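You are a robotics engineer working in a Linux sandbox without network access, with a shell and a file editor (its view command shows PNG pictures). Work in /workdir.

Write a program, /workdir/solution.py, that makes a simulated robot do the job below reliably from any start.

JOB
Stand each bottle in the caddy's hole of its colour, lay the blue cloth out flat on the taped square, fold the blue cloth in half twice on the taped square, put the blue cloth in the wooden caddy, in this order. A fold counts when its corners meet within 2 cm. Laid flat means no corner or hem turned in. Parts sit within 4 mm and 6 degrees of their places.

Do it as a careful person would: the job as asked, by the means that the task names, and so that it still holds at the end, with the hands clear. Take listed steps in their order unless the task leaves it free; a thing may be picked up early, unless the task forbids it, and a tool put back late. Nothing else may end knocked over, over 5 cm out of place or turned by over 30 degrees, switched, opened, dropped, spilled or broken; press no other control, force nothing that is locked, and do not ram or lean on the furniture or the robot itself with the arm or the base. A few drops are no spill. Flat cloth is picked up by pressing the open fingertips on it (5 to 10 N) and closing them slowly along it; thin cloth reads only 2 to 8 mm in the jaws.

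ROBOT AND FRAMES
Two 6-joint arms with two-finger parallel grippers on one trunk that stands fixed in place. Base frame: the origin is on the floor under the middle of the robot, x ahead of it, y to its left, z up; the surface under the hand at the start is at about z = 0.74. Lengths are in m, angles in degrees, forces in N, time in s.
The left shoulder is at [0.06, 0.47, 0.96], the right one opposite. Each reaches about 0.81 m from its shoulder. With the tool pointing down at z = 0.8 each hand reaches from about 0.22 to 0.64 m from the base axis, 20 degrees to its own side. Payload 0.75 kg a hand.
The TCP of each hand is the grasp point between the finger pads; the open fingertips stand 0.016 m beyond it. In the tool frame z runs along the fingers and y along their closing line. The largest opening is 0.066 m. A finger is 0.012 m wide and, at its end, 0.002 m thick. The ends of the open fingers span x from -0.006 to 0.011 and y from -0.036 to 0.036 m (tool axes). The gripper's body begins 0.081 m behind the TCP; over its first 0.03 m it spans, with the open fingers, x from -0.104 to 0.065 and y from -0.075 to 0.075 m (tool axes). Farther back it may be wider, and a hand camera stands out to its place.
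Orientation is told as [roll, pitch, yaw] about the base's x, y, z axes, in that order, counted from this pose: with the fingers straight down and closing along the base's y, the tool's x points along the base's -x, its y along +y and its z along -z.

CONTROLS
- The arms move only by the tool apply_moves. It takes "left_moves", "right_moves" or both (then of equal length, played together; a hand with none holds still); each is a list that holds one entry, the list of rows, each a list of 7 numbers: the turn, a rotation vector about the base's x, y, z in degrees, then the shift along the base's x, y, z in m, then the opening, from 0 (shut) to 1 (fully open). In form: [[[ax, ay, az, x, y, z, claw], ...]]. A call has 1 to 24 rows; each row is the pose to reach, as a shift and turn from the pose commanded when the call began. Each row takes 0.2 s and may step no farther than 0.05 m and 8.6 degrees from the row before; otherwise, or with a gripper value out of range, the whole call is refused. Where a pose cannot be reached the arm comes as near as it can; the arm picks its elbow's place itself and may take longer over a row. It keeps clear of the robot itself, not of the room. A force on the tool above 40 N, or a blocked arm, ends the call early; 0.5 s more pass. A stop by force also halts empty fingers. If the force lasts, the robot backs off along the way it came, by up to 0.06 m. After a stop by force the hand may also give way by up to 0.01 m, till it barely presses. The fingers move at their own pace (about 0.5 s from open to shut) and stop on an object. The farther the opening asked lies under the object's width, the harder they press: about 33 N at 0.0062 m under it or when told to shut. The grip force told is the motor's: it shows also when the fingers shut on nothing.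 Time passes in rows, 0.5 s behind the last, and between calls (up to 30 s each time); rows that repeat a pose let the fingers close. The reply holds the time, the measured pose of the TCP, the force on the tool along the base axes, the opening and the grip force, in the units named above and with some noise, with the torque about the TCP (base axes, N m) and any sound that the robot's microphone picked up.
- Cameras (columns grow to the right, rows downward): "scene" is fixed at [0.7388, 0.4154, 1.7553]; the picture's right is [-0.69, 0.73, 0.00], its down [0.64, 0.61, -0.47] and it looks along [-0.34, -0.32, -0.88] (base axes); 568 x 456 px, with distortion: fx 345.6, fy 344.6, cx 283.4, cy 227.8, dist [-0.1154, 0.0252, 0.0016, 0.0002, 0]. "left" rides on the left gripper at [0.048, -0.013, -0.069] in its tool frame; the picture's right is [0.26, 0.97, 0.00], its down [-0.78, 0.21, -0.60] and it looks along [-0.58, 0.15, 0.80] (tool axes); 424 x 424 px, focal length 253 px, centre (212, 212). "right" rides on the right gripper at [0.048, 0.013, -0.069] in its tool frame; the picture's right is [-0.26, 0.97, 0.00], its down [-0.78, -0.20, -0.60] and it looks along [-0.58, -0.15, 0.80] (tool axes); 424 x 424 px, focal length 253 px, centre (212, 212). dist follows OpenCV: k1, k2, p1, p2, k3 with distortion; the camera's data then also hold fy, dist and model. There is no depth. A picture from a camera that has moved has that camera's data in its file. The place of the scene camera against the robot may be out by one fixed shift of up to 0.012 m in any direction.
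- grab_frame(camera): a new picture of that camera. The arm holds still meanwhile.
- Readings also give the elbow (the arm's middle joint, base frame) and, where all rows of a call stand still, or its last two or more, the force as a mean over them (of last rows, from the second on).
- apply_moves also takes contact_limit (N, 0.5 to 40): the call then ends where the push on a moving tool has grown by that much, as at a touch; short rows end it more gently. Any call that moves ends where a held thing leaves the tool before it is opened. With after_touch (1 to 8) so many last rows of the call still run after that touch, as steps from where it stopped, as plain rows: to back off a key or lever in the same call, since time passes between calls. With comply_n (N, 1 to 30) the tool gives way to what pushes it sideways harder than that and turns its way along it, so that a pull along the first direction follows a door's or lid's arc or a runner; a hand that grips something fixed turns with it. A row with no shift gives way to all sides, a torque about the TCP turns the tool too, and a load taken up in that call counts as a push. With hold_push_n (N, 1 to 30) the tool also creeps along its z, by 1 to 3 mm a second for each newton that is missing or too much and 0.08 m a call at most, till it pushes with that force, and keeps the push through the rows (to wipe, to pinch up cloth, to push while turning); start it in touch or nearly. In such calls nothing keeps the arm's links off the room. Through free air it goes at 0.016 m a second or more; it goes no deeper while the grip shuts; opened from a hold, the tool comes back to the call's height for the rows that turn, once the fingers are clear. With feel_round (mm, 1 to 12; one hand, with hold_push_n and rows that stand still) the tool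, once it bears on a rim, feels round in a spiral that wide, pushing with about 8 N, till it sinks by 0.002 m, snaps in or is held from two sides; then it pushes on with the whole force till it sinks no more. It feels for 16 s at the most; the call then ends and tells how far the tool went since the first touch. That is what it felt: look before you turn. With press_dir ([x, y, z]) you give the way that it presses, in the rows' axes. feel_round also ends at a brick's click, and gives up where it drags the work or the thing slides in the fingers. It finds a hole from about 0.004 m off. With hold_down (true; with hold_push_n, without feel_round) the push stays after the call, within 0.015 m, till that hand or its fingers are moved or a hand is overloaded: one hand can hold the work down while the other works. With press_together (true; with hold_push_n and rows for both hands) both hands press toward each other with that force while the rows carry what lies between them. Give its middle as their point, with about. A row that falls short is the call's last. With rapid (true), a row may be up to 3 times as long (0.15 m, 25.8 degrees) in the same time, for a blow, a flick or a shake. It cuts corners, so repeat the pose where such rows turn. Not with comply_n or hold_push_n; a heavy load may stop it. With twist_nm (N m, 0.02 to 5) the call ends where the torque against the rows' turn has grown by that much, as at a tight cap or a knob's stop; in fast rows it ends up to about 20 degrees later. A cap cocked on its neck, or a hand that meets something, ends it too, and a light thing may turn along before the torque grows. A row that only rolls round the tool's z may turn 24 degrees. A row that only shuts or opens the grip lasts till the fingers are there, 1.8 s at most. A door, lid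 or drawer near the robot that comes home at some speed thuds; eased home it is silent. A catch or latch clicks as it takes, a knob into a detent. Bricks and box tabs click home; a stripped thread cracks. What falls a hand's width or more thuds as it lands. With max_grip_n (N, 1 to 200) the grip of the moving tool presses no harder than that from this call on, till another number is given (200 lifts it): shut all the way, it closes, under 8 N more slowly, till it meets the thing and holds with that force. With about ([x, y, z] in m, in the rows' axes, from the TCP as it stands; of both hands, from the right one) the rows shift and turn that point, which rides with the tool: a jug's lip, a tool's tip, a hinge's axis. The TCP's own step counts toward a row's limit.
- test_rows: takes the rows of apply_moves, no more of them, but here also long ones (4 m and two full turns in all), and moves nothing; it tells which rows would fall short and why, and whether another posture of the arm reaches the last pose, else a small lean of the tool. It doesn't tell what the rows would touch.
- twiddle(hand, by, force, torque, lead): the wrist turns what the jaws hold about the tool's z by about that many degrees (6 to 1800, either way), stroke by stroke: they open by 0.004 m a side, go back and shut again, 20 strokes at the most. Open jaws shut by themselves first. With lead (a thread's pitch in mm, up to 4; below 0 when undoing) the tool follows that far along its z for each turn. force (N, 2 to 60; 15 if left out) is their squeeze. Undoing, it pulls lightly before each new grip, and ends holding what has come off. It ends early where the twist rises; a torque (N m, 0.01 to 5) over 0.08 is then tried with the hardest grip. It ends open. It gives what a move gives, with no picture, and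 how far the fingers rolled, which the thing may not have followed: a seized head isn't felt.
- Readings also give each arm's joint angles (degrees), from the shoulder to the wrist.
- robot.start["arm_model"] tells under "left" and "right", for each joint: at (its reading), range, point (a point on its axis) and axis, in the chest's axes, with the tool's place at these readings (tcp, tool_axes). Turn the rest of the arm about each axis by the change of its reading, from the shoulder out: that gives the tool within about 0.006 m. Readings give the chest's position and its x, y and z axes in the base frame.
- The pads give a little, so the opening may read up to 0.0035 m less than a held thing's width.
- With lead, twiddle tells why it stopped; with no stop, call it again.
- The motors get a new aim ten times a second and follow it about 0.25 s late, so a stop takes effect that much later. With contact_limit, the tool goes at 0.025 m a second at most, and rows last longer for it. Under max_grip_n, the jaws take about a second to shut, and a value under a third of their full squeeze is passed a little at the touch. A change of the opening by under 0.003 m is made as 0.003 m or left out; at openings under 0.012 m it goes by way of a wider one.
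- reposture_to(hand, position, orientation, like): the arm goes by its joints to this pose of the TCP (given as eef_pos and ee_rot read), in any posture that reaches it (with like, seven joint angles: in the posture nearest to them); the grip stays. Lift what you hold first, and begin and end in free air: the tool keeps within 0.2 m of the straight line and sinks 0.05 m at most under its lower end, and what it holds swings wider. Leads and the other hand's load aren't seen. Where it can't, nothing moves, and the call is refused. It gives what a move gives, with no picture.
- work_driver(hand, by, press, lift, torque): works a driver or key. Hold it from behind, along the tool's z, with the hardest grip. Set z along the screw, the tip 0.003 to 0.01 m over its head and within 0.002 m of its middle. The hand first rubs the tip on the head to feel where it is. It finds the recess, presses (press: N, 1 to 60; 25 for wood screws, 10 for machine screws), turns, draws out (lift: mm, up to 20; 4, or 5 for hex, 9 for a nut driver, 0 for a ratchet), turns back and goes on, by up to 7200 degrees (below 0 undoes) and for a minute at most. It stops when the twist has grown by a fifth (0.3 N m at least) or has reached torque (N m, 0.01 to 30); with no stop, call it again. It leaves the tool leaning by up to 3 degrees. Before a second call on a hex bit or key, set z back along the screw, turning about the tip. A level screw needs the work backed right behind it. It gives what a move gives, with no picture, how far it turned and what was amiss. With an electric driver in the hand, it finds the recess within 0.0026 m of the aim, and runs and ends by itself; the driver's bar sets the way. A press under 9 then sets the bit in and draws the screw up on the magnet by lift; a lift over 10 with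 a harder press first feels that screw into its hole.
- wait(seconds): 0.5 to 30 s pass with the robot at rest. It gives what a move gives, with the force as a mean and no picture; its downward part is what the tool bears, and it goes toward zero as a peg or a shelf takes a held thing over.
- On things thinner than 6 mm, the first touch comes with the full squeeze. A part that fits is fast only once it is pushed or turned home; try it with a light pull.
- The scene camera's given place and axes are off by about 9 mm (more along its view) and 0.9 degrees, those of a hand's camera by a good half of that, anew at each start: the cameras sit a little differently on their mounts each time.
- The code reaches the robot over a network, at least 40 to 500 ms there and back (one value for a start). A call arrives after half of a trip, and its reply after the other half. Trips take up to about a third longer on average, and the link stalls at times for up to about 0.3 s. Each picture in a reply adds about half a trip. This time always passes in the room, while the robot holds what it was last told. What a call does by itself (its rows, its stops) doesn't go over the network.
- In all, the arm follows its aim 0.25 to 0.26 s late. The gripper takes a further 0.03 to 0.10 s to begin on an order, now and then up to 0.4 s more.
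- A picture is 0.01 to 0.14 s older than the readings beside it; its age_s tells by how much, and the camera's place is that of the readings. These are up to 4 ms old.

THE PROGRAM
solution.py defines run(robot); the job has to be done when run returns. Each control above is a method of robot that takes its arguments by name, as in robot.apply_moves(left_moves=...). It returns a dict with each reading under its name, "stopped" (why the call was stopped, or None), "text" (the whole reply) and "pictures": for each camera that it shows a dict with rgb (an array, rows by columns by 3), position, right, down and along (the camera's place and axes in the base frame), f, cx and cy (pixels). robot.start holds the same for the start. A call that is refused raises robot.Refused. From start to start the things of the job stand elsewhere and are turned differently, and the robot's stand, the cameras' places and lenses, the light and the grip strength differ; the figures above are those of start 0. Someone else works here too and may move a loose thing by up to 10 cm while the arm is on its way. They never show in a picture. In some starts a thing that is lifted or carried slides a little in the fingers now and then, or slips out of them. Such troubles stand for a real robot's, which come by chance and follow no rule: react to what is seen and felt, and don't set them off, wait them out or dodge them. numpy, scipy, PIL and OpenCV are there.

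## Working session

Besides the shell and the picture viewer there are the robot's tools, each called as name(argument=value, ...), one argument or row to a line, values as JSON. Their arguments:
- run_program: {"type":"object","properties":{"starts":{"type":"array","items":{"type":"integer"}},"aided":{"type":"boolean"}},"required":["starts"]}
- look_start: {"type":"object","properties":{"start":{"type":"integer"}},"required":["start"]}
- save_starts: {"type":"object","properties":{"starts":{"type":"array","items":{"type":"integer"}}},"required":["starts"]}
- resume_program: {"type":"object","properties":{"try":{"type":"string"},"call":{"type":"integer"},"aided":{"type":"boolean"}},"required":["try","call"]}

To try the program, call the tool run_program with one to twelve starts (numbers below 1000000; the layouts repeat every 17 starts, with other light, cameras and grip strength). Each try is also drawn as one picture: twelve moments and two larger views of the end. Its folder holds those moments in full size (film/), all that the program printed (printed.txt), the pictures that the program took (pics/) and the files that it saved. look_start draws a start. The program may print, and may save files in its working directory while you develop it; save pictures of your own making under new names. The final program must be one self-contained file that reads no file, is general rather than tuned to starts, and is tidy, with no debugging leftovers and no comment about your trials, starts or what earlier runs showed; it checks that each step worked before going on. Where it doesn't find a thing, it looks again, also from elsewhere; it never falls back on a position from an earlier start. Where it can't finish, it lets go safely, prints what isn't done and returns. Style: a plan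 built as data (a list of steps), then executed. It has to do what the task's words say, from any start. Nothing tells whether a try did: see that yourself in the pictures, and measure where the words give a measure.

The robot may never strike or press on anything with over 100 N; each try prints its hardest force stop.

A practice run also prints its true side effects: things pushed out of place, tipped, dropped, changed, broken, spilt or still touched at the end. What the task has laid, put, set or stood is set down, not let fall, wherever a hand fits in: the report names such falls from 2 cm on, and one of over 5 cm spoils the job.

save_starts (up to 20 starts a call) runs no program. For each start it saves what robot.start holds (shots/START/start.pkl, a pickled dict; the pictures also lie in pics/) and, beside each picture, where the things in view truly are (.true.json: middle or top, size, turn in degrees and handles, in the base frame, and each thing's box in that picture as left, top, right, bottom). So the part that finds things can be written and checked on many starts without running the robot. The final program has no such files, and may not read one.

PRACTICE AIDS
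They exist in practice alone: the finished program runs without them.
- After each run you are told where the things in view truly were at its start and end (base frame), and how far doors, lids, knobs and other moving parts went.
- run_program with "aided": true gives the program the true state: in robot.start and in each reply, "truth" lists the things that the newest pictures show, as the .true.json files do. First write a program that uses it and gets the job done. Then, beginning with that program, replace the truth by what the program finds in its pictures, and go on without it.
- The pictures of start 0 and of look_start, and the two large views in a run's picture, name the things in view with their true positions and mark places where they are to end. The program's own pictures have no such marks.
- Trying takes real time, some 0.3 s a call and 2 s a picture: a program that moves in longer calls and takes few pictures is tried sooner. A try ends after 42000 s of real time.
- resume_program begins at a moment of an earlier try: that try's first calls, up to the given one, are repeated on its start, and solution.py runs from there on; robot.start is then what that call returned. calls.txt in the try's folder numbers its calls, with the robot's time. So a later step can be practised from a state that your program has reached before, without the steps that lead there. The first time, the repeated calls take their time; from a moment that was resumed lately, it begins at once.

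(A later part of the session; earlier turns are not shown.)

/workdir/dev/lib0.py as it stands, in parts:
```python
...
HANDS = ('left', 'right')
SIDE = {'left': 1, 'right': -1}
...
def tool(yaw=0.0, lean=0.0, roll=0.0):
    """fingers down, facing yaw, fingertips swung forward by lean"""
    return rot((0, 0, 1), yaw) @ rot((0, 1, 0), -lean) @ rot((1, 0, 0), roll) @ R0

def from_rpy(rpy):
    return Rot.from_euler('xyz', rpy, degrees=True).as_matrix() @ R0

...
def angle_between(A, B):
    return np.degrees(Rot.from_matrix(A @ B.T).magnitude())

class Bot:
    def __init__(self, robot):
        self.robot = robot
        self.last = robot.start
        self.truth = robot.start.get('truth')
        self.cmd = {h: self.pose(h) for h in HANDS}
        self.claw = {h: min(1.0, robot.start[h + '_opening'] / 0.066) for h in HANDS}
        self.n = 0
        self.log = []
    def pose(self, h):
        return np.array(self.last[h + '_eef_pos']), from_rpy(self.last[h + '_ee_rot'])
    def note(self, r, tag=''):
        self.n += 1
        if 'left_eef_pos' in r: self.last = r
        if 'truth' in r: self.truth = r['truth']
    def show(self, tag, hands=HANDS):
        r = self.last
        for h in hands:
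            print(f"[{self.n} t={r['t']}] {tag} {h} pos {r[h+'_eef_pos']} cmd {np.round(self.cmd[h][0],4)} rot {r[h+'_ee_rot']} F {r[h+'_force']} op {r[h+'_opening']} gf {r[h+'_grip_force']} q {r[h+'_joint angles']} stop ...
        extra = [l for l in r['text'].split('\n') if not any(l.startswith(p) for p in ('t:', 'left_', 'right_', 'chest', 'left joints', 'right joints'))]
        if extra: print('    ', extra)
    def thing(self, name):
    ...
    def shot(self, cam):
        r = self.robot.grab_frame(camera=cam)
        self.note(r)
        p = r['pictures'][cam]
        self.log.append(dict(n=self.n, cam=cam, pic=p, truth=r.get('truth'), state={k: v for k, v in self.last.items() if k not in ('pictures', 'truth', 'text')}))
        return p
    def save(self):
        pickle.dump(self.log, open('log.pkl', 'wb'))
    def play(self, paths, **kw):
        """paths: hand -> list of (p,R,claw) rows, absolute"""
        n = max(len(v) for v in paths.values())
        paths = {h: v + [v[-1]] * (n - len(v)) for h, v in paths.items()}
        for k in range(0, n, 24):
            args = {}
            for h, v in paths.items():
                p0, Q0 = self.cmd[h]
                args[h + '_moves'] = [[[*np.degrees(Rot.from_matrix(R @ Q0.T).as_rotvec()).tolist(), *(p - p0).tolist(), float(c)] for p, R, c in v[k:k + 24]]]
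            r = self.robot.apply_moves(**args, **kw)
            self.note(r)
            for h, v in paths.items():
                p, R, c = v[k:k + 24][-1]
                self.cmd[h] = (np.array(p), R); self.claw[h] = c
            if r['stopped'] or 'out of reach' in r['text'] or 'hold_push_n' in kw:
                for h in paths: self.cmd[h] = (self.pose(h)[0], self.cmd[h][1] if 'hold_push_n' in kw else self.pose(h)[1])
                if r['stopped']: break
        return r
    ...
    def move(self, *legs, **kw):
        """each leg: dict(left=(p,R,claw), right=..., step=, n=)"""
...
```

run_program(
  starts=[0,2,3],
  aided=true,
)

```text
start 0: the program ran to its end; ended at 25 s after 19 calls; force stops 0; side effects: none; picture: runs/003_start0/film.png
truly, at the start (base frame, m): white squeeze bottle middle [0.373, -0.534, 0.794], turned 179.0 degrees; violet squeeze bottle middle [0.285, -0.23, 0.794], turned 158.0 degrees; teal squeeze bottle middle [0.278, -0.46, 0.794], turned 123.0 degrees; black squeeze bottle middle [0.276, -0.34, 0.794], turned 120.0 degrees; blue cloth middle [0.598, 0.306, 0.754], its own corners [[0.627, 0.316, 0.741], [0.674, 0.26, 0.743], [0.549, 0.376, 0.774], [0.543, 0.421, 0.741]], 31% lying open; taped square top [0.432, 0.0, 0.74], turned -90.0 degrees; wooden caddy top [0.475, -0.35, 0.745], turned -90.0 degrees; yellow t-shirt middle [0.367, 0.338, 0.762], its own corners (two of the hem, then the upper outer ends) [[0.344, 0.389, 0.743], [0.373, 0.334, 0.742], [0.305, 0.306, 0.741], [0.482, 0.382, 0.741]], the middle of its top edge [0.402, 0.293, 0.742], 22% lying open; wooden caddy middle [0.447, -0.35, 0.756], turned -90.0 degrees
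truly, at the end (base frame, m): white squeeze bottle middle [0.373, -0.534, 0.794], turned 179.0 degrees; violet squeeze bottle middle [0.285, -0.23, 0.794], turned 158.0 degrees; teal squeeze bottle middle [0.278, -0.46, 0.794], turned 123.0 degrees; black squeeze bottle middle [0.276, -0.34, 0.794], turned 120.0 degrees; blue cloth middle [0.398, 0.05, 0.758], its own corners [[0.413, 0.048, 0.745], [0.427, -0.059, 0.741], [0.405, 0.151, 0.741], [0.324, 0.156, 0.741]], 31% lying open; taped square top [0.432, 0.0, 0.74], turned -90.0 degrees; wooden caddy top [0.475, -0.35, 0.745], turned -90.0 degrees; wooden caddy middle [0.447, -0.35, 0.756], turned -90.0 degrees; yellow t-shirt middle [0.367, 0.338, 0.762], its own corners (two of the hem, then the upper outer ends) [[0.344, 0.389, 0.743], [0.373, 0.334, 0.742], [0.305, 0.306, 0.741], [0.482, 0.382, 0.741]], the middle of its top edge [0.402, 0.293, 0.742], 22% lying open; canvas post middle [0.342, 0.506, 0.766], turned 180.0 degrees; canvas post middle [0.392, 0.506, 0.766], turned 180.0 degrees; canvas post middle [0.442, 0.506, 0.766], turned 180.0 degrees; canvas post middle [0.492, 0.506, 0.766], turned 180.0 degrees; steel ball middle [0.342, 0.554, 0.76], turned 180.0 degrees
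ol changed by as much as was asked; the commanded pose now lies on the row's line, as far along as the tool got"]
[6 t=11.4] pinched left pos [0.5555, 0.403, 0.757] cmd [0.5555 0.403  0.757 ] rot [-0.4, -1.4, -64.4] F [-2.8, 0.5, 10.5] op 0.0018 gf 33.1 q [7.2, 44.9, 0.0, 80.4, 1.7, 54.3, -58.2] stop None
[8 t=13.1] lift left pos [0.5459, 0.4034, 0.8711] cmd [0.5516 0.403  0.9   ] rot [-2.8, 0.2, -64.5] F [-0.4, 1.2, -4.3] op 0.0016 gf 33.2 q [7.2, 34.1, 0.0, 76.2, 1.4, 72.2, -57.7] stop None
[{'name': 'blue cloth', 'centre': [0.593, 0.322, 0.769], 'corners': [[0.633, 0.22, 0.756], [0.686, 0.315, 0.753], [0.539, 0.42, 0.868], [0.477, 0.336, 0.743]], 'top_z': 0.868, 'own_corners': [[0.639, 0.333, 0.741], [0.67, 0.27, 0.741], [0.518, 0.371, 0.768], [0.539, 0.42, 0.868]], 'lies_open': 0.36}]
[11 t=16.8] hang left pos [0.4324, 0.0522, 1.1574] cmd [0.43 0.05 1.17] rot [0.9, -44.3, -49.8] F [-6.5, 8.1, -5.3] op 0.0016 gf 33.7 q [48.2, 13.2, 0.0, 64.9, 0.2, 57.6, -1.3] stop None
[11 t=16.8] hang right pos [0.3515, -0.1998, 0.952] cmd [ 0.35 -0.2   0.95] rot [0.2, -44.2, 45.4] F [1.7, -0.1, 3.3] op 0.066 gf 0.0 q [41.4, -9.1, 0.0, 133.7, 14.7, 11.7, -17.4] stop None
[{'name': 'blue cloth', 'centre': [0.438, 0.047, 0.984], 'corners': [[0.427, -0.007, 0.902], [0.516, 0.044, 0.934], [0.496, 0.135, 0.92], [0.376, 0.051, 0.909]], 'top_z': 1.154, 'own_corners': [[0.461, 0.078, 0.935], [0.439, -0.008, 0.891], [0.496, 0.135, 0.92], [0.429, 0.065, 1.139]], 'lies_open': 0.19}]
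wait took 13.857542276382446
[{'name': 'blue cloth', 'centre': [0.437, 0.035, 0.981], 'corners': [[0.378, -0.027, 0.835], [0.512, 0.039, 0.933], [0.463, 0.127, 0.913], [0.375, 0.048, 0.915]], 'top_z': 1.154, 'own_corners': [[0.452, 0.067, 0.935], [0.378, -0.027, 0.835], [0.463, 0.127, 0.913], [0.43, 0.065, 1.14]], 'lies_open': 0.21}]
[17 t=24.5] laid left pos [0.3, 0.1682, 0.9814] cmd [0.3  0.17 1.  ] rot [1.3, 6.4, -45.4] F [-0.7, 1.3, -3.8] op 0.0656 gf 0.1 q [51.8, 10.8, 0.0, 91.4, -0.6, 84.3, 6.4] stop None
[17 t=24.5] laid right pos [0.3509, -0.2002, 0.9505] cmd [ 0.35 -0.2   0.95] rot [0.1, -44.0, 45.4] F [-0.1, -1.4, 2.5] op 0.066 gf 0.1 q [41.4, -9.0, 0.0, 133.9, 14.5, 11.5, -17.1] stop None
[{'name': 'blue cloth', 'centre': [0.398, 0.05, 0.758], 'corners': [[0.427, -0.059, 0.741], [0.488, -0.001, 0.756], [0.405, 0.151, 0.741], [0.309, 0.126, 0.744]], 'top_z': 0.8, 'own_corners': [[0.413, 0.048, 0.745], [0.427, -0.059, 0.741], [0.405, 0.151, 0.741], [0.324, 0.156, 0.741]], 'lies_open': 0.31}]

start 2: the program ran to its end; ended at 23 s after 19 calls; force stops 0; side effects: none; picture: runs/003_start2/film.png
truly, at the start (base frame, m): white squeeze bottle middle [0.273, -0.344, 0.794], turned -15.0 degrees; violet squeeze bottle middle [0.272, -0.252, 0.794], turned -152.0 degrees; teal squeeze bottle middle [0.26, -0.41, 0.794], turned 95.0 degrees; black squeeze bottle middle [0.329, -0.507, 0.794], turned 132.0 degrees; blue cloth middle [0.6, 0.335, 0.754], its own corners [[0.644, 0.372, 0.741], [0.694, 0.321, 0.748], [0.484, 0.256, 0.741], [0.487, 0.41, 0.743]], 42% lying open; taped square top [0.432, 0.0, 0.74], turned -90.0 degrees; wooden caddy top [0.475, -0.35, 0.745], turned -90.0 degrees; wooden caddy middle [0.447, -0.35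, 0.756], turned -90.0 degrees; yellow t-shirt middle [0.367, 0.338, 0.762], its own corners (two of the hem, then the upper outer ends) [[0.344, 0.389, 0.743], [0.373, 0.334, 0.742], [0.305, 0.306, 0.741], [0.482, 0.382, 0.741]], the middle of its top edge [0.402, 0.293, 0.742], 22% lying open
truly, at the end (base frame, m): white squeeze bottle middle [0.273, -0.344, 0.794], turned -15.0 degrees; violet squeeze bottle middle [0.272, -0.252, 0.794], turned -152.0 degrees; teal squeeze bottle middle [0.26, -0.41, 0.794], turned 95.0 degrees; black squeeze bottle middle [0.329, -0.507, 0.794], turned 132.0 degrees; blue cloth middle [0.466, 0.033, 0.754], its own corners [[0.445, 0.078, 0.741], [0.515, 0.039, 0.741], [0.355, -0.018, 0.741], [0.403, 0.021, 0.76]], 32% lying open; taped square top [0.432, 0.0, 0.74], turned -90.0 degrees; wooden caddy top [0.475, -0.35, 0.745], turned -90.0 degrees; wooden caddy middle [0.447, -0.35, 0.756], turned -90.0 degrees; yellow t-shirt middle [0.368, 0.339, 0.762], its own corners (two of the hem, then the upper outer ends) [[0.344, 0.389, 0.743], [0.373, 0.334, 0.742], [0.305, 0.306, 0.741], [0.485, 0.385, 0.742]], the middle of its top edge [0.402, 0.293, 0.742], 22% lying open; canvas post middle [0.342, 0.506, 0.766], turned 180.0 degrees; canvas post middle [0.392, 0.506, 0.766], turned 180.0 degrees; canvas post middle [0.442, 0.506, 0.766], turned 180.0 degrees; canvas post middle [0.492, 0.506, 0.766], turned 180.0 degrees; steel ball middle [0.342, 0.554, 0.76], turned 180.0 degrees; parts board middle [0.442, 0.53, 0.746], turned -90.0 degrees; steel ball middle [0.392, 0.554, 0.76], turned 180.0 degrees
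ol changed by as much as was asked; the commanded pose now lies on the row's line, as far along as the tool got"]
[6 t=10.5] pinched left pos [0.5081, 0.3988, 0.7579] cmd [0.5081 0.3988 0.7579] rot [-0.9, -1.6, -33.6] F [-0.6, -0.2, 11.4] op 0.0 gf 29.6 q [8.4, 37.5, 0.0, 95.4, 2.1, 46.1, -26.7] stop None
[8 t=12.2] lift left pos [0.4954, 0.3999, 0.8737] cmd [0.5037 0.3989 0.9   ] rot [-2.3, 1.0, -33.8] F [-0.7, 0.1, -4.6] op 0.0 gf 29.1 q [8.4, 24.7, 0.0, 91.9, 1.8, 65.4, -26.1] stop None
[{'name': 'blue cloth', 'centre': [0.584, 0.355, 0.775], 'corners': [[0.646, 0.273, 0.755], [0.677, 0.39, 0.741], [0.473, 0.445, 0.752], [0.469, 0.359, 0.745]], 'top_z': 0.872, 'own_corners': [[0.644, 0.39, 0.741], [0.672, 0.299, 0.78], [0.469, 0.359, 0.745], [0.473, 0.445, 0.752]], 'lies_open': 0.36}]
[11 t=15.5] hang left pos [0.4298, 0.0514, 1.1588] cmd [0.43 0.05 1.17] rot [-0.1, -44.4, -49.7] F [-6.4, 7.8, -4.6] op 0.0 gf 25.2 q [48.1, 13.0, 0.0, 64.9, 1.4, 57.8, -2.0] stop None
[11 t=15.5] hang right pos [0.3493, -0.1998, 0.949] cmd [ 0.35 -0.2   0.95] rot [0.4, -44.7, 45.4] F [0.7, 0.6, 2.9] op 0.066 gf 0.2 q [41.5, -9.0, 0.0, 134.6, 17.9, 10.3, -20.4] stop None
[{'name': 'blue cloth', 'centre': [0.466, 0.033, 0.754], 'corners': [[0.452, -0.068, 0.757], [0.57, 0.098, 0.754], [0.427, 0.116, 0.752], [0.355, -0.018, 0.741]], 'top_z': 0.784, 'own_corners': [[0.445, 0.078, 0.741], [0.515, 0.039, 0.741], [0.355, -0.018, 0.741], [0.403, 0.021, 0.76]], 'lies_open': 0.32}]
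wait took 3.7515556812286377
[{'name': 'blue cloth', 'centre': [0.466, 0.033, 0.754], 'corners': [[0.452, -0.068, 0.757], [0.57, 0.098, 0.754], [0.427, 0.116, 0.752], [0.355, -0.018, 0.741]], 'top_z': 0.784, 'own_corners': [[0.445, 0.078, 0.741], [0.515, 0.039, 0.741], [0.355, -0.018, 0.741], [0.403, 0.021, 0.76]], 'lies_open': 0.32}]
[17 t=23.2] laid left pos [0.2996, 0.1704, 0.9773] cmd [0.3  0.17 1.  ] rot [0.5, 6.4, -45.2] F [-0.5, -0.5, -4.2] op 0.066 gf 0.0 q [51.2, 10.6, 0.0, 92.5, 0.2, 83.3, 5.9] stop None
[17 t=23.2] laid right pos [0.349, -0.2007, 0.9472] cmd [ 0.35 -0.2   0.95] rot [0.5, -44.6, 45.1] F [-0.7, -0.8, 2.0] op 0.066 gf 0.1 q [41.4, -8.9, 0.0, 134.9, 18.3, 10.1, -20.8] stop None
[{'name': 'blue cloth', 'centre': [0.466, 0.033, 0.754], 'corners': [[0.452, -0.068, 0.757], [0.57, 0.098, 0.754], [0.427, 0.116, 0.752], [0.355, -0.018, 0.741]], 'top_z': 0.784, 'own_corners': [[0.445, 0.078, 0.741], [0.515, 0.039, 0.741], [0.355, -0.018, 0.741], [0.403, 0.021, 0.76]], 'lies_open': 0.32}]

start 3: the program ran to its end; ended at 30 s after 19 calls; force stops 0; side effects: none; picture: runs/003_start3/film.png
truly, at the start (base frame, m): white squeeze bottle middle [0.279, -0.382, 0.794], turned -180.0 degrees; violet squeeze bottle middle [0.289, -0.243, 0.794], turned 179.0 degrees; teal squeeze bottle middle [0.269, -0.492, 0.794], turned 163.0 degrees; black squeeze bottle middle [0.28, -0.326, 0.794], turned 83.0 degrees; blue cloth middle [0.623, 0.334, 0.756], its own corners [[0.648, 0.353, 0.741], [0.702, 0.3, 0.742], [0.635, 0.268, 0.743], [0.522, 0.42, 0.741]], 35% lying open; taped square top [0.432, 0.0, 0.74], turned -90.0 degrees; wooden caddy top [0.475, -0.35, 0.745], turned -90.0 degrees; wooden caddy middle [0.447,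 -0.35, 0.756], turned -90.0 degrees; yellow t-shirt middle [0.367, 0.338, 0.762], its own corners (two of the hem, then the upper outer ends) [[0.344, 0.389, 0.743], [0.373, 0.334, 0.742], [0.305, 0.306, 0.741], [0.482, 0.382, 0.741]], the middle of its top edge [0.402, 0.293, 0.742], 22% lying open; folded yellow t-shirt middle [0.755, -0.113, 0.771], turned -89.0 degrees; folded yellow t-shirt middle [0.753, -0.11, 0.75], turned -91.0 degrees
truly, at the end (base frame, m): white squeeze bottle middle [0.279, -0.382, 0.794], turned -180.0 degrees; violet squeeze bottle middle [0.289, -0.243, 0.794], turned 179.0 degrees; teal squeeze bottle middle [0.269, -0.492, 0.794], turned 163.0 degrees; black squeeze bottle middle [0.28, -0.326, 0.794], turned 83.0 degrees; blue cloth middle [0.623, 0.335, 0.756], its own corners [[0.648, 0.353, 0.741], [0.702, 0.3, 0.742], [0.632, 0.266, 0.741], [0.529, 0.433, 0.741]], 36% lying open; taped square top [0.432, 0.0, 0.74], turned -90.0 degrees; wooden caddy top [0.475, -0.35, 0.745], turned -90.0 degrees; wooden caddy middle [0.447, -0.35, 0.756], turned -90.0 degrees; yellow t-shirt middle [0.367, 0.338, 0.762], its own corners (two of the hem, then the upper outer ends) [[0.344, 0.389, 0.743], [0.373, 0.334, 0.742], [0.305, 0.306, 0.741], [0.482, 0.382, 0.741]], the middle of its top edge [0.402, 0.293, 0.742], 22% lying open; canvas post middle [0.342, 0.506, 0.766], turned 180.0 degrees; canvas post middle [0.392, 0.506, 0.766], turned 180.0 degrees; canvas post middle [0.442, 0.506, 0.766], turned 180.0 degrees; canvas post middle [0.492, 0.506, 0.766], turned 180.0 degrees; steel ball middle [0.342, 0.554, 0.76], turned 180.0 degrees; parts board middle [0.442, 0.53, 0.746], turned -90.0 degrees; steel ball middle [0.392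, 0.554, 0.76], turned -180.0 degrees
 the tool changed by as much as was asked; the commanded pose now lies on the row's line, as far along as the tool got"]
[6 t=11.8] pinched left pos [0.5417, 0.4072, 0.7575] cmd [0.5417 0.4072 0.7575] rot [-0.4, -1.4, -40.6] F [-4.3, 0.6, 11.3] op 0.0 gf 25.2 q [7.0, 42.3, 0.0, 85.6, 1.4, 51.2, -34.6] stop None
[8 t=14.2] lift left pos [0.5305, 0.4076, 0.8706] cmd [0.5372 0.407  0.9   ] rot [-2.2, 1.1, -40.6] F [-0.8, -0.3, -4.6] op 0.0 gf 24.5 q [7.1, 31.0, 0.0, 81.8, 1.3, 69.4, -34.1] stop None
[{'name': 'blue cloth', 'centre': [0.623, 0.335, 0.756], 'corners': [[0.677, 0.278, 0.741], [0.702, 0.383, 0.749], [0.529, 0.433, 0.741], [0.518, 0.313, 0.765]], 'top_z': 0.793, 'own_corners': [[0.648, 0.353, 0.741], [0.702, 0.3, 0.742], [0.632, 0.266, 0.741], [0.529, 0.433, 0.741]], 'lies_open': 0.36}]
[11 t=18.8] hang left pos [0.4295, 0.0523, 1.1611] cmd [0.43 0.05 1.17] rot [0.4, -44.3, -49.7] F [-5.9, 7.3, -4.9] op 0.0 gf 24.8 q [48.3, 13.0, 0.0, 64.4, 0.7, 58.3, -1.4] stop None
[11 t=18.8] hang right pos [0.3503, -0.1978, 0.9513] cmd [ 0.35 -0.2   0.95] rot [-0.1, -44.9, 45.6] F [0.1, 1.0, 4.0] op 0.066 gf 0.1 q [41.9, -9.0, 0.0, 134.2, 14.3, 10.4, -16.8] stop None
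[{'name': 'blue cloth', 'centre': [0.623, 0.335, 0.756], 'corners': [[0.677, 0.278, 0.741], [0.702, 0.383, 0.749], [0.529, 0.433, 0.741], [0.518, 0.313, 0.765]], 'top_z': 0.793, 'own_corners': [[0.648, 0.353, 0.741], [0.702, 0.3, 0.742], [0.632, 0.266, 0.741], [0.529, 0.433, 0.741]], 'lies_open': 0.36}]
wait took 5.040985345840454
[{'name': 'blue cloth', 'centre': [0.623, 0.335, 0.756], 'corners': [[0.677, 0.278, 0.741], [0.702, 0.383, 0.749], [0.529, 0.433, 0.741], [0.518, 0.313, 0.765]], 'top_z': 0.793, 'own_corners': [[0.648, 0.353, 0.741], [0.702, 0.3, 0.742], [0.632, 0.266, 0.741], [0.529, 0.433, 0.741]], 'lies_open': 0.36}]
[17 t=28.6] laid left pos [0.2988, 0.1716, 0.9786] cmd [0.3  0.17 1.  ] rot [0.8, 6.5, -45.3] F [0.4, -0.8, -4.5] op 0.0657 gf 0.1 q [51.3, 10.4, 0.0, 92.6, -0.1, 83.6, 6.0] stop None
[17 t=28.6] laid right pos [0.3497, -0.1992, 0.9485] cmd [ 0.35 -0.2   0.95] rot [0.2, -44.8, 45.1] F [-0.8, -0.2, 2.4] op 0.066 gf 0.1 q [41.8, -8.9, 0.0, 134.6, 15.1, 9.9, -17.3] stop None
[{'name': 'blue cloth', 'centre': [0.623, 0.335, 0.756], 'corners': [[0.677, 0.278, 0.741], [0.702, 0.383, 0.749], [0.529, 0.433, 0.741], [0.518, 0.313, 0.765]], 'top_z': 0.793, 'own_corners': [[0.648, 0.353, 0.741], [0.702, 0.3, 0.742], [0.632, 0.266, 0.741], [0.529, 0.433, 0.741]], 'lies_open': 0.36}]
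```

```bash
ls /workdir/runs/*
```

```text
/workdir/runs/002_start0:
calls.txt
film
film.png
pics
printed.txt
solution.py

/workdir/runs/003_start0:
calls.txt
film
film.png
log.pkl
pics
printed.txt
solution.py

/workdir/runs/003_start2:
calls.txt
film
film.png
log.pkl
pics
printed.txt
solution.py

/workdir/runs/003_start3:
calls.txt
film
film.png
log.pkl
pics
printed.txt
solution.py
```

```bash
cd /workdir; ls -la --time-style=full-iso runs/003_start*/ | grep -E "log.pkl|film.png|runs|solution"; cat runs/003_start0/calls.txt; head -c 2500 runs/003_start0/printed.txt; cat > dev/sheet.py <<'EOF'
import sys, pickle, numpy as np, cv2
def sheet(ims, cols=4, size=424):
    out=[]
    for im in ims:
        s=size/max(im.shape[:2]); im=cv2.resize(im,None,fx=s,fy=s,interpolation=cv2.INTER_AREA if s<1 else cv2.INTER_CUBIC)
        c=np.zeros((size,size,3),np.uint8); c[:im.shape[0],:im.shape[1]]=im[:size,:size]; out.append(c)
    while len(out)%cols: out.append(out[0]*0)
    return np.vstack([np.hstack(out[i:i+cols]) for i in range(0,len(out),cols)])
if __name__=='__main__':
    ims=[]
    for d in sys.argv[1].split(','):
        for e in pickle.load(open(f'/workdir/runs/{d}/log.pkl','rb')):
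            if len(sys.argv)>2 and sys.argv[2]!='all' and e['cam'] not in sys.argv[2]: continue
            im=np.ascontiguousarray(e['pic']['rgb'][:,:,::-1]); cv2.putText(im,f"{e['n']} {e['cam']}",(5,20),0,0.6,(0,0,255),2); ims.append(im)
    cv2.imwrite('/workdir/tmp/sheet.png',sheet(ims,int(sys.argv[3]) if len(sys.argv)>3 else 4,int(sys.argv[4]) if len(sys.argv)>4 else 424))
EOF
python3 dev/sheet.py 003_start0
```

```text
runs/003_start0/:
-rw-r--r-- 1 agent agent 1004352 1970-01-01 00:00:00.000000000 +0000 film.png
-rw-r--r-- 1 agent agent 6682315 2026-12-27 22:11:33.950508009 +0000 log.pkl
-rw-r--r-- 1 agent agent    6233 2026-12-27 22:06:39.014397322 +0000 solution.py
runs/003_start2/:
-rw-r--r-- 1 agent agent  959738 1970-01-01 00:00:00.000000000 +0000 film.png
-rw-r--r-- 1 agent agent 6682885 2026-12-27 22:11:39.002507782 +0000 log.pkl
-rw-r--r-- 1 agent agent    6233 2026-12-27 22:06:43.393235201 +0000 solution.py
runs/003_start3/:
-rw-r--r-- 1 agent agent  949053 1970-01-01 00:00:00.000000000 +0000 film.png
-rw-r--r-- 1 agent agent 6683497 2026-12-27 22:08:54.738515159 +0000 log.pkl
-rw-r--r-- 1 agent agent    6233 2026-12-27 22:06:43.306001007 +0000 solution.py
1 1.8 s apply_moves
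2 1.9 s grab_frame
3 4.5 s apply_moves
4 4.5 s grab_frame
5 7.2 s apply_moves
6 11.4 s apply_moves
7 11.5 s grab_frame
8 13.1 s apply_moves
9 13.2 s grab_frame
10 13.3 s grab_frame
11 16.8 s apply_moves
12 16.9 s grab_frame
13 16.9 s grab_frame
14 17.1 s grab_frame
15 18.6 s wait
16 18.7 s grab_frame
17 24.5 s apply_moves
18 24.6 s grab_frame
19 24.7 s grab_frame
[1 t=1.8] look left pos [0.4171, 0.3278, 0.9559] cmd [0.42 0.33 0.95] rot [-0.9, 19.6, 0.3] F [-8.9, 3.5, -2.1] op 0.066 gf 0.0 q [18.1, 19.6, 0.0, 85.5, 6.9, 93.2, 17.8] stop None
[1 t=1.8] look right pos [0.3496, -0.249, 0.9968] cmd [ 0.35 -0.25  1.  ] rot [0.2, -18.6, 20.2] F [4.5, 4.6, 1.2] op 0.066 gf 0.0 q [40.8, -8.5, 0.0, 113.8, -7.5, 57.4, 23.6] stop None
[3 t=4.5] hover left pos [0.5513, 0.404, 0.7954] cmd [0.5516 0.403  0.785 ] rot [-1.4, -0.5, -64.5] F [2.6, -0.4, 2.7] op 0.0332 gf 0.1 q [7.2, 40.8, 0.0, 79.9, 1.4, 60.2, -58.0] stop None
[5 t=7.2] touch left pos [0.5515, 0.4042, 0.7567] cmd [0.5515 0.4042 0.7567] rot [-1.3, -0.6, -64.3] F [-4.1, 0.3, 5.6] op 0.0328 gf 0.0 q [7.1, 44.9, 0.0, 80.5, 1.4, 55.3, -58.0] stop stopped in row 11 (left hand): the force on the tool changed by as much as was asked; the commanded pose now lies on the row's line, as far along as the tool got
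     ["stopped in row 11 (left hand): the force on the tool changed by as much as was asked; the commanded pose now lies on the row's line, as far along as the tool got"]
[6 t=11.4] pinched left pos [0.5555, 0.403, 0.757] cmd [0.5555 0.403  0.757 ] rot [-0.4, -1.4, -64.4] F [-2.8, 0.5, 10.5] op 0.0018 gf 33.1 q [7.2, 44.9, 0.0, 80.4, 1.7, 54.3, -58.2] stop None
[8 t=13.1] lift left pos [0.5459, 0.4034, 0.8711] cmd [0.5516 0.403  0.9   ] rot [-2.8, 0.2, -64.5] F [-0.4, 1.2, -4.3] op 0.0016 gf 33.2 q [7.2, 34.1, 0.0, 76.2, 1.4, 72.2, -57.7] stop None
[{'name': 'blue cloth', 'centre': [0.593, 0.322, 0.769], 'corners': [[0.633, 0.22, 0.756], [0.686, 0.315, 0.753], [0.539, 0.42, 0.868], [0.477, 0.336, 0.743]], 'top_z': 0.868, 'own_corners': [[0.639, 0.333, 0.741], [0.67, 0.27, 0.741], [0.518, 0.371, 0.768], [0.539, 0.42, 0.868]], 'lies_open': 0.36}]
[11 t=16.8] hang left pos [0.4324, 0.0522, 1.1574] cmd [0.43 0.05 1.17] rot [0.9, -44.3, -49.8] F [-6.5, 8.1, -5.3] op 0.0016 gf 33.7 q [48.2, 13.2, 0.0, 64.9, 0.2, 57.6, -1.3] stop None
[11 t=16.8] hang right pos [0.3515, -0.1998, 0.952] cmd [ 0.35 -0.2   0.95] rot [0.2, -44.2, 45.4] F [1.7, -0.1, 3.3] op 0.066 gf 0.0 q [41.4, -9.1, 0.0, 133.7, 14.7, 11.7, -17.4] stop None
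[{'name': 'blue cloth', 'centre': [0.438, 0.047, 0.984], 'corners': [[0.427, -0.007, 0.902], [0.516, 0.044, 0.934], [0.496, 0.135, 0.92], [0.376, 0.051, 0.909]], 'top_z': 1.154, 'own_corners': [[0.461, 0.078, 0.935], [0.439, -0.008, 0.891], [0.496, 0.135, 0.92], [0.429, 0.065, 1.139]], 'lies_open': 0.19}]
wait took 13.857542276382446
[{'name': 'blue cloth', 'ce
```

View /workdir/tmp/sheet.png

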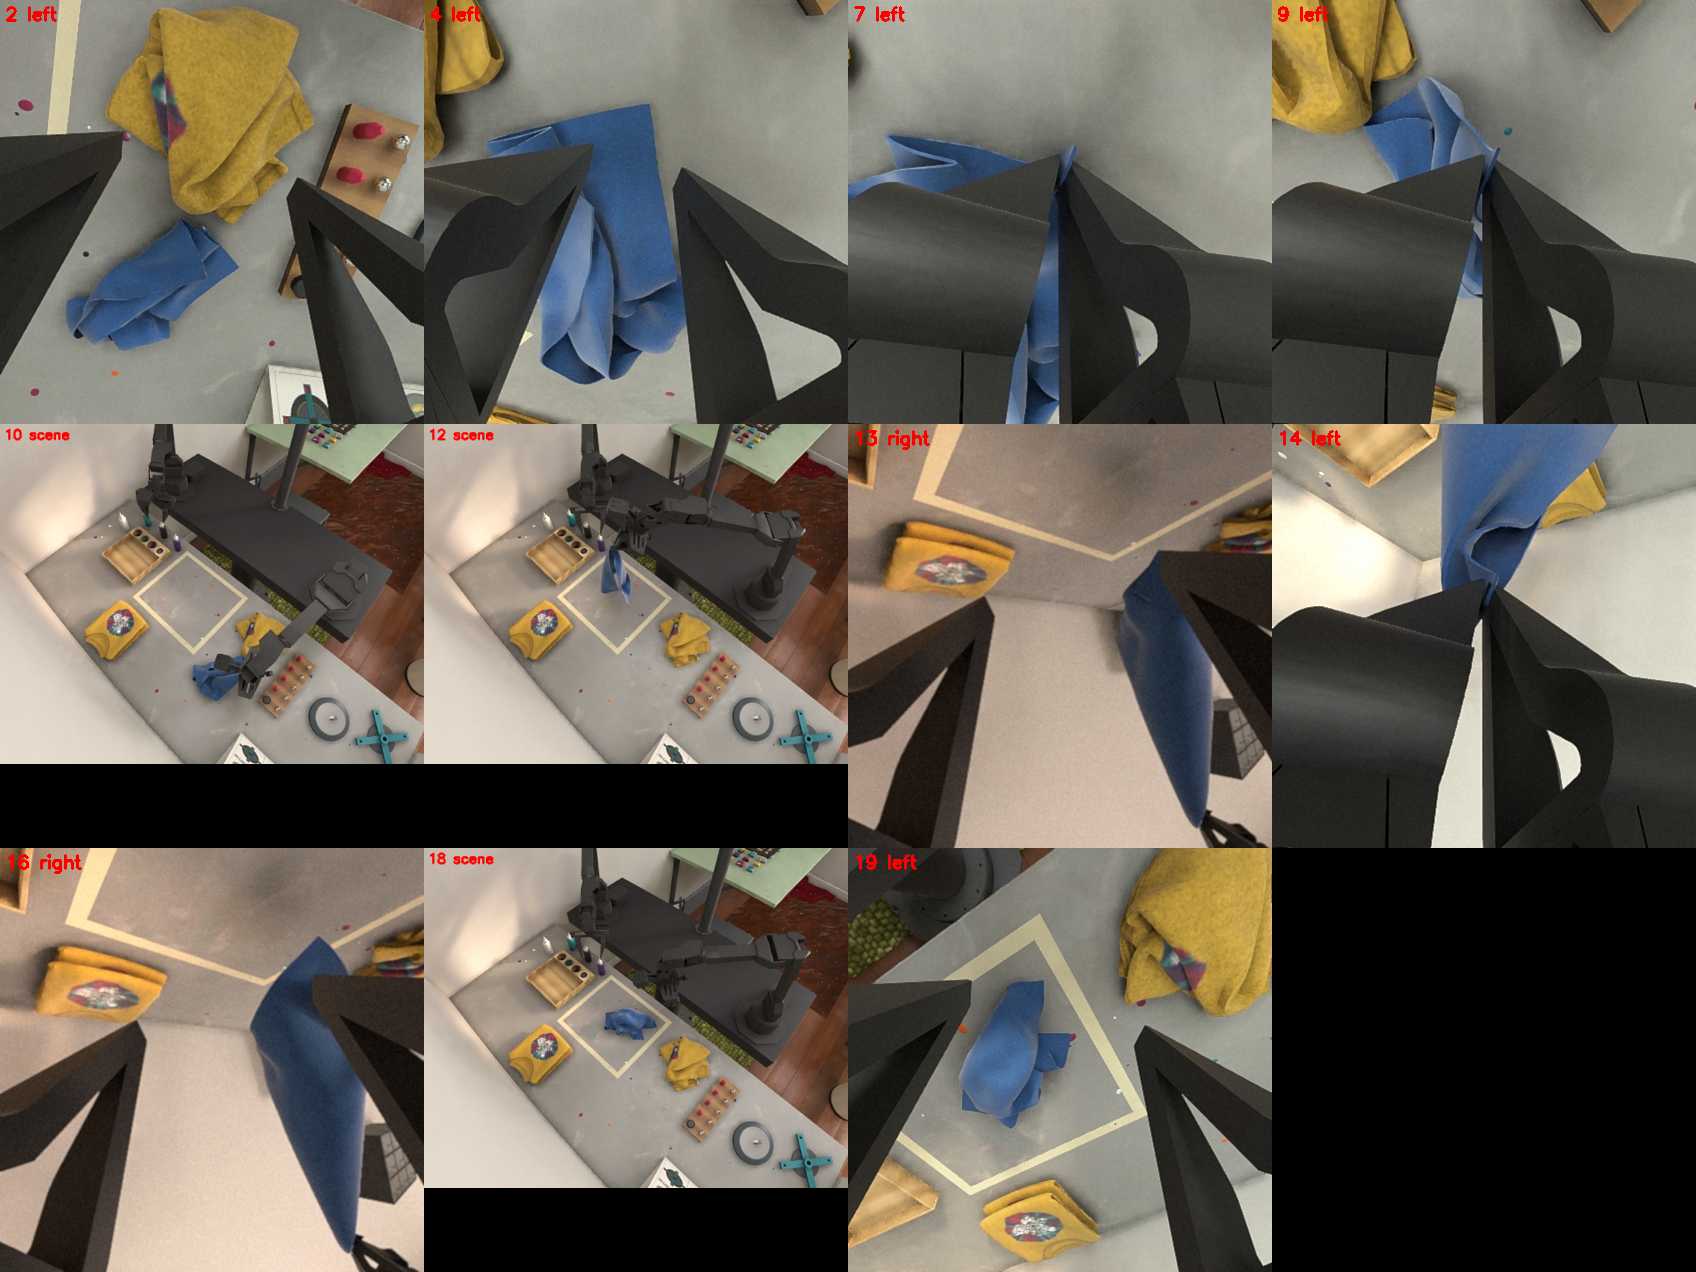

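```bash
cd /workdir; python3 dev/sheet.py 003_start2,003_start3 left 6 320; grep -h -E "hover|touch" runs/003_start[23]/printed.txt | cut -c1-200 | grep -v '^ '
```

```text
[3 t=4.4] hover left pos [0.5022, 0.3987, 0.7984] cmd [0.5037 0.3989 0.785 ] rot [-1.5, -0.3, -33.4] F [2.4, -0.7, 2.3] op 0.033 gf 0.1 q [8.5, 32.5, 0.0, 95.1, 1.9, 52.8, -26.2] stop None
[5 t=7.2] touch left pos [0.5033, 0.3994, 0.7582] cmd [0.5033 0.3994 0.7582] rot [-1.3, -0.5, -33.5] F [0.1, 0.7, 4.4] op 0.033 gf 0.2 q [8.4, 37.4, 0.0, 95.5, 1.9, 47.2, -26.4] stop stopped in row 10
[3 t=5.6] hover left pos [0.5377, 0.407, 0.7976] cmd [0.5372 0.407  0.785 ] rot [-1.4, 0.1, -40.4] F [2.5, -0.1, 2.8] op 0.0332 gf 0.0 q [7.0, 38.1, 0.0, 84.6, 1.3, 58.2, -34.1] stop None
[5 t=9.1] touch left pos [0.5376, 0.408, 0.7583] cmd [0.5376 0.408  0.7583] rot [-1.1, -0.5, -40.6] F [5.3, -0.9, 4.1] op 0.0332 gf 0.1 q [6.9, 42.2, 0.0, 85.8, 1.5, 52.3, -34.6] stop stopped in row 1
```

View /workdir/tmp/sheet.png

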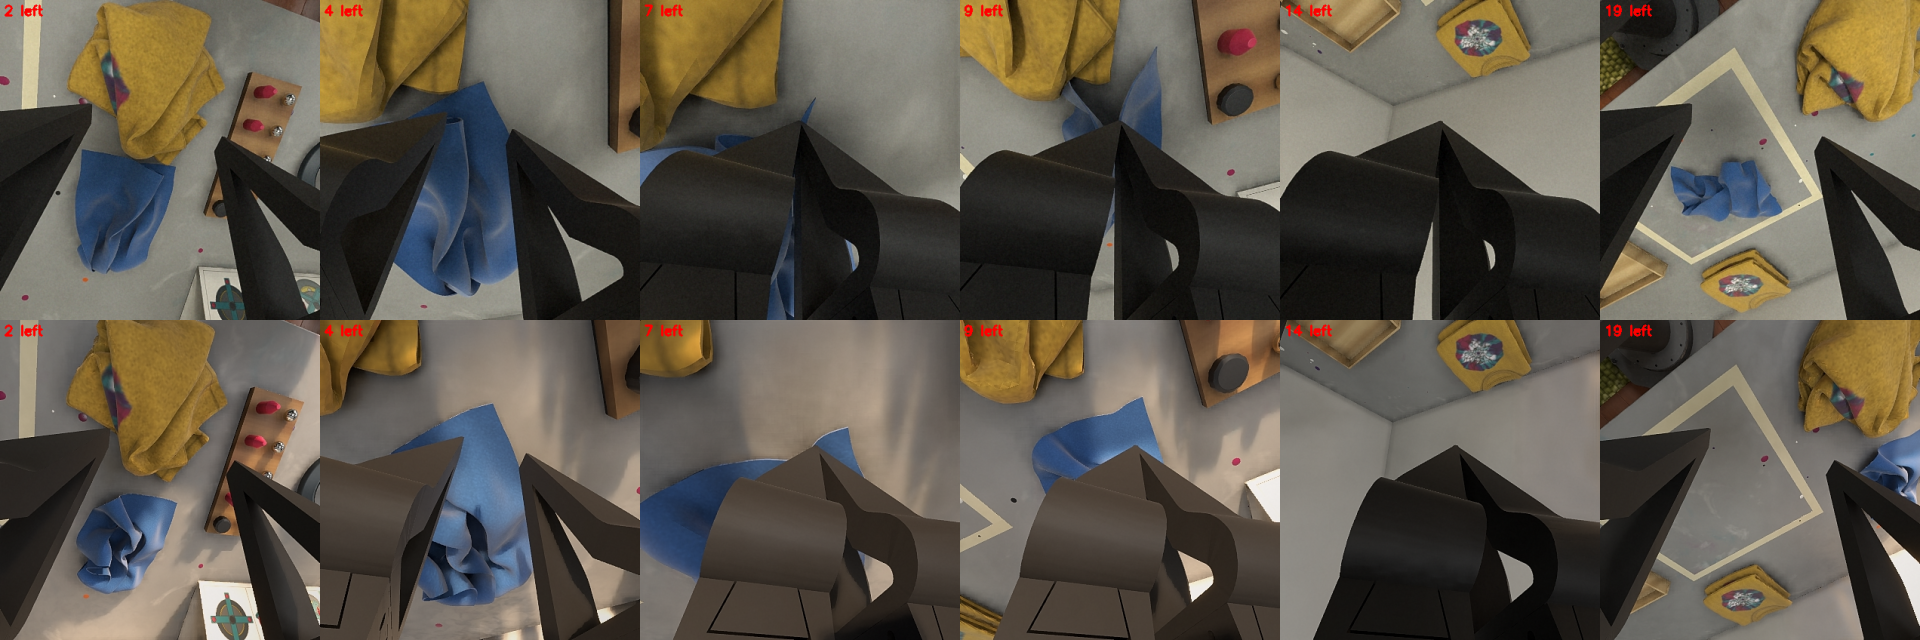

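```bash
cd /workdir/dev && cat > kin.py <<'EOF'
import numpy as np
from scipy.spatial.transform import Rotation as Rot
J = [0, 1, 3, 4, 5, 6]
class Kin:
    def __init__(self, model, chest, axes=np.eye(3)):
        self.at = np.array(model['at'])[J]
        self.range = np.array(model['range'])[J]
        self.point = np.array(model['point'])[J] + chest
        ax = np.array(model['axis'])[J]
        self.axis = ax / np.linalg.norm(ax, axis=1)[:, None]
        self.tcp = np.array(model['tcp']) + chest
        self.R = Rot.from_matrix(np.array(model['tool_axes']).T).as_matrix()
    def fk(self, q, jac=False):
        M = Rot.from_rotvec(self.axis * np.radians(np.asarray(q) - self.at)[:, None]).as_matrix()
        A, t = np.eye(3), np.zeros(3)
        pts, axs = [], []
        for i in range(6):
            pts.append(A @ self.point[i] + t); axs.append(A @ self.axis[i])
            t = A @ (self.point[i] - M[i] @ self.point[i]) + t
            A = A @ M[i]
        p, R = A @ self.tcp + t, A @ self.R
        if not jac: return p, R
        axs = np.array(axs)
        return p, R, np.vstack([np.cross(axs, p - np.array(pts)).T, axs.T])
    def ik(self, p, R, q):
        q = np.array(q, float)
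        for _ in range(60):
            p1, R1, Jm = self.fk(q, True)
            e = np.r_[p - p1, 0.2 * Rot.from_matrix(R @ R1.T).as_rotvec()]
            if np.linalg.norm(e) < 2e-5: break
            Jm[3:] *= 0.2
            dq = np.degrees(np.linalg.solve(Jm.T @ Jm + 1e-5 * np.eye(6), Jm.T @ e))
            q = np.clip(q + dq * min(1, 15 / np.abs(dq).max()), *self.range.T)
        return q, np.linalg.norm(e)
EOF
cat > t1.py <<'EOF'
import pickle,sys
from kin import *
from lib0 import *
s=pickle.load(open('../shots/0/start.pkl','rb'))
K={h:Kin(s['arm_model'][h],np.array(s['chest position'])) for h in HANDS}
for e in pickle.load(open('../runs/003_start0/log.pkl','rb')):
    st=e['state']
    for h in ['left']:
        p,R=K[h].fk(np.array(st[h+'_joint angles'])[J])
        print(np.round((p-st[h+'_eef_pos'])*1000,1), round(angle_between(R,from_rpy(st[h+'_ee_rot'])),2))
L=[((0.33,0.15,1.05),-45,-10,0),((0.36,0.10,0.92),-45,0,0),((0.40,0.20,1.0),-90,0,0),((0.30,0.10,0.95),0,0,0),((0.50,0.13,0.95),-135,0,0),((0.46,0.05,0.88),-45,25,0),((0.30,0.16,0.82),-45,0,0),((0.34,0.02,1.0),-30,5,20),((0.42,0.16,1.05),-70,0,-15),((0.55,0.14,0.83),-100,10,-20)]
for h in HANDS:
  q=K[h].at
  for p,y,l,r in L:
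    s_=SIDE[h]
    q,e=K[h].ik(np.array(p)*[1,s_,1],tool(y*s_,l,r*s_),q); print(h,np.round(q),round(e,4))
EOF
python3 t1.py
```

```text
[0.8 0.  0.5] 0.14
[ 0.5 -0.5  0.2] 0.11
[ 0.5 -0.6  0.6] 0.05
[0.2 0.4 0.6] 0.1
[0.2 0.4 0.6] 0.1
[0.4 0.2 0.3] 0.07
[0.4 0.2 0.3] 0.07
[0.4 0.2 0.3] 0.07
[ 0.6  0.1 -0.5] 0.07
[0.2 0.1 0.5] 0.07
[0.2 0.1 0.5] 0.07
left [ 49.  19.  67.   1. 104.   5.] 0.0
left [51. 27. 79.  0. 74.  6.] 0.0
left [ 38.  15.  81.  -0.  83. -52.] 0.0
left [57. 18. 86.  0. 75. 57.] 0.0
left [ 38.  46.  40.  -0.  94. -97.] 0.0
left [47. 34. 78. -1. 43.  2.] 0.0
left [ 52.  22. 109.   0.  49.   7.] 0.0
left [ 65.  47.  31. -20. 109.  31.] 0.0
left [ 36.  32.  47.  13. 109. -31.] 0.0
left [ 29.  70.   4.  16. 113. -69.] 0.0673
right [ 50.  19.  67.   1. 104.   5.] 0.0
right [51. 27. 79.  0. 74.  6.] 0.0
right [ 38.  15.  81.  -0.  83. -52.] 0.0
right [57. 18. 86.  0. 75. 57.] 0.0
right [ 38.  46.  40.  -0.  94. -97.] 0.0
right [47. 34. 78. -1. 43.  2.] 0.0
right [ 52.  22. 109.   0.  49.   7.] 0.0
right [ 65.  47.  31. -20. 109.  31.] 0.0
right [ 36.  32.  47.  13. 109. -31.] 0.0
right [ 29.  70.   4.  16. 113. -69.] 0.0675
```

```bash
cd /workdir/dev && python3 - <<'EOF'
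s=open('lib0.py').read()
s=s.replace('''        self.log = []
''','''        self.log = []
        self.calls = []
        self.out = open('out.txt', 'w')
    def say(self, *a):
        print(*a, file=self.out, flush=True)
''')
s=s.replace('''            print(f"[{self.n}''','''            self.say(f"[{self.n}''').replace("if extra: print('    ', extra)","if extra: self.say('    ', extra)")
s=s.replace('''        pickle.dump(self.log, open('log.pkl', 'wb'))''','''        pickle.dump(self.log, open('log.pkl', 'wb'))
        pickle.dump(dict(start=self.robot.start, calls=self.calls), open('calls.pkl', 'wb'))''')
s=s.replace('''                self.cmd[h] = (np.array(p), R); self.claw[h] = c
''','''                self.cmd[h] = (np.array(p), R); self.claw[h] = c
            self.calls.append(dict(n=self.n, rows={h: v[k:k + 24] for h, v in paths.items()}, cmd=dict(self.cmd), state={k: v for k, v in r.items() if k not in ('pictures', 'truth')}))
''')
open('lib0.py','w').write(s)
EOF
cat > e2.py <<'EOF'
def run(robot):
    b = Bot(robot)
    L=[((0.30,0.17,1.05),-50,-10,0),((0.36,0.10,0.95),-45,0,0),((0.43,0.20,1.0),-90,0,0),((0.48,0.15,0.95),-120,0,0),((0.40,0.10,0.95),-45,20,0),((0.30,0.16,0.86),-45,0,0),((0.28,0.10,0.97),-10,0,0),((0.34,0.08,1.0),-30,0,20),((0.42,0.16,1.05),-70,0,-15),((0.36,0.10,0.95),-45,0,0)]
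    OTHER={'right':[((0.30,-0.38,1.10),0,-22,0),((0.25,-0.40,1.0),0,-10,0),((0.28,-0.28,1.0),0,-15,0),((0.30,-0.52,1.0),0,-15,0),((0.30,-0.40,1.0),45,0,0),((0.30,-0.45,0.98),90,0,0),((0.36,-0.42,0.93),90,0,0),((0.36,-0.35,0.93),60,0,0),((0.33,-0.35,0.95),0,-10,0),((0.30,-0.35,1.05),0,-10,0)],
           'left':[((0.40,0.33,1.0),0,-10,0),((0.48,0.33,0.95),0,-15,0),((0.52,0.33,0.90),0,-15,0),((0.50,0.42,0.92),-45,-5,0),((0.55,0.45,0.92),-90,0,0),((0.45,0.40,1.0),-45,0,0),((0.45,0.30,0.92),0,0,0),((0.45,0.25,0.92),30,0,0),((0.40,0.30,1.0),10,0,0),((0.35,0.30,1.05),0,-10,0)]}
    try:
        for h, o in (('left','right'),('right','left')):
            s = SIDE[h]
            for i,((p,y,l,r),(p2,y2,l2,r2)) in enumerate(zip(L,OTHER[o])):
                b.move({h:(np.array(p)*[1,s,1],tool(y*s,l,r*s)), o:(p2,tool(y2,l2,r2))})
                b.show('pose'); b.shot(h)
                if o=='right' or i in (1,2,3,4): b.shot(o)
                if i in (0,5): b.shot('scene')
        b.note(robot.wait(seconds=1)); b.show('wait')
        t=time.time()
        r=robot.reposture_to(hand='left', position=[0.35,0.30,1.0], orientation=[0,10,0]); b.note(r); b.cmd['left']=(np.array([0.35,0.30,1.0]),from_rpy([0,10,0])); b.show('repost',['left'])
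        for dz in (-0.03,0.03,0.03,-0.03):
            b.move(dict(left=(b.cmd['left'][0]+[0,0,dz],))); b.show('updown',['left'])
        for c in (0.5,0):
            b.move(dict(left=(None,None,c),right=(None,None,c),n=3)); b.shot('left'); b.shot('right')
    finally:
        b.save()
EOF
cat lib0.py e2.py > ../solution.py
```

```text
(no output)
```

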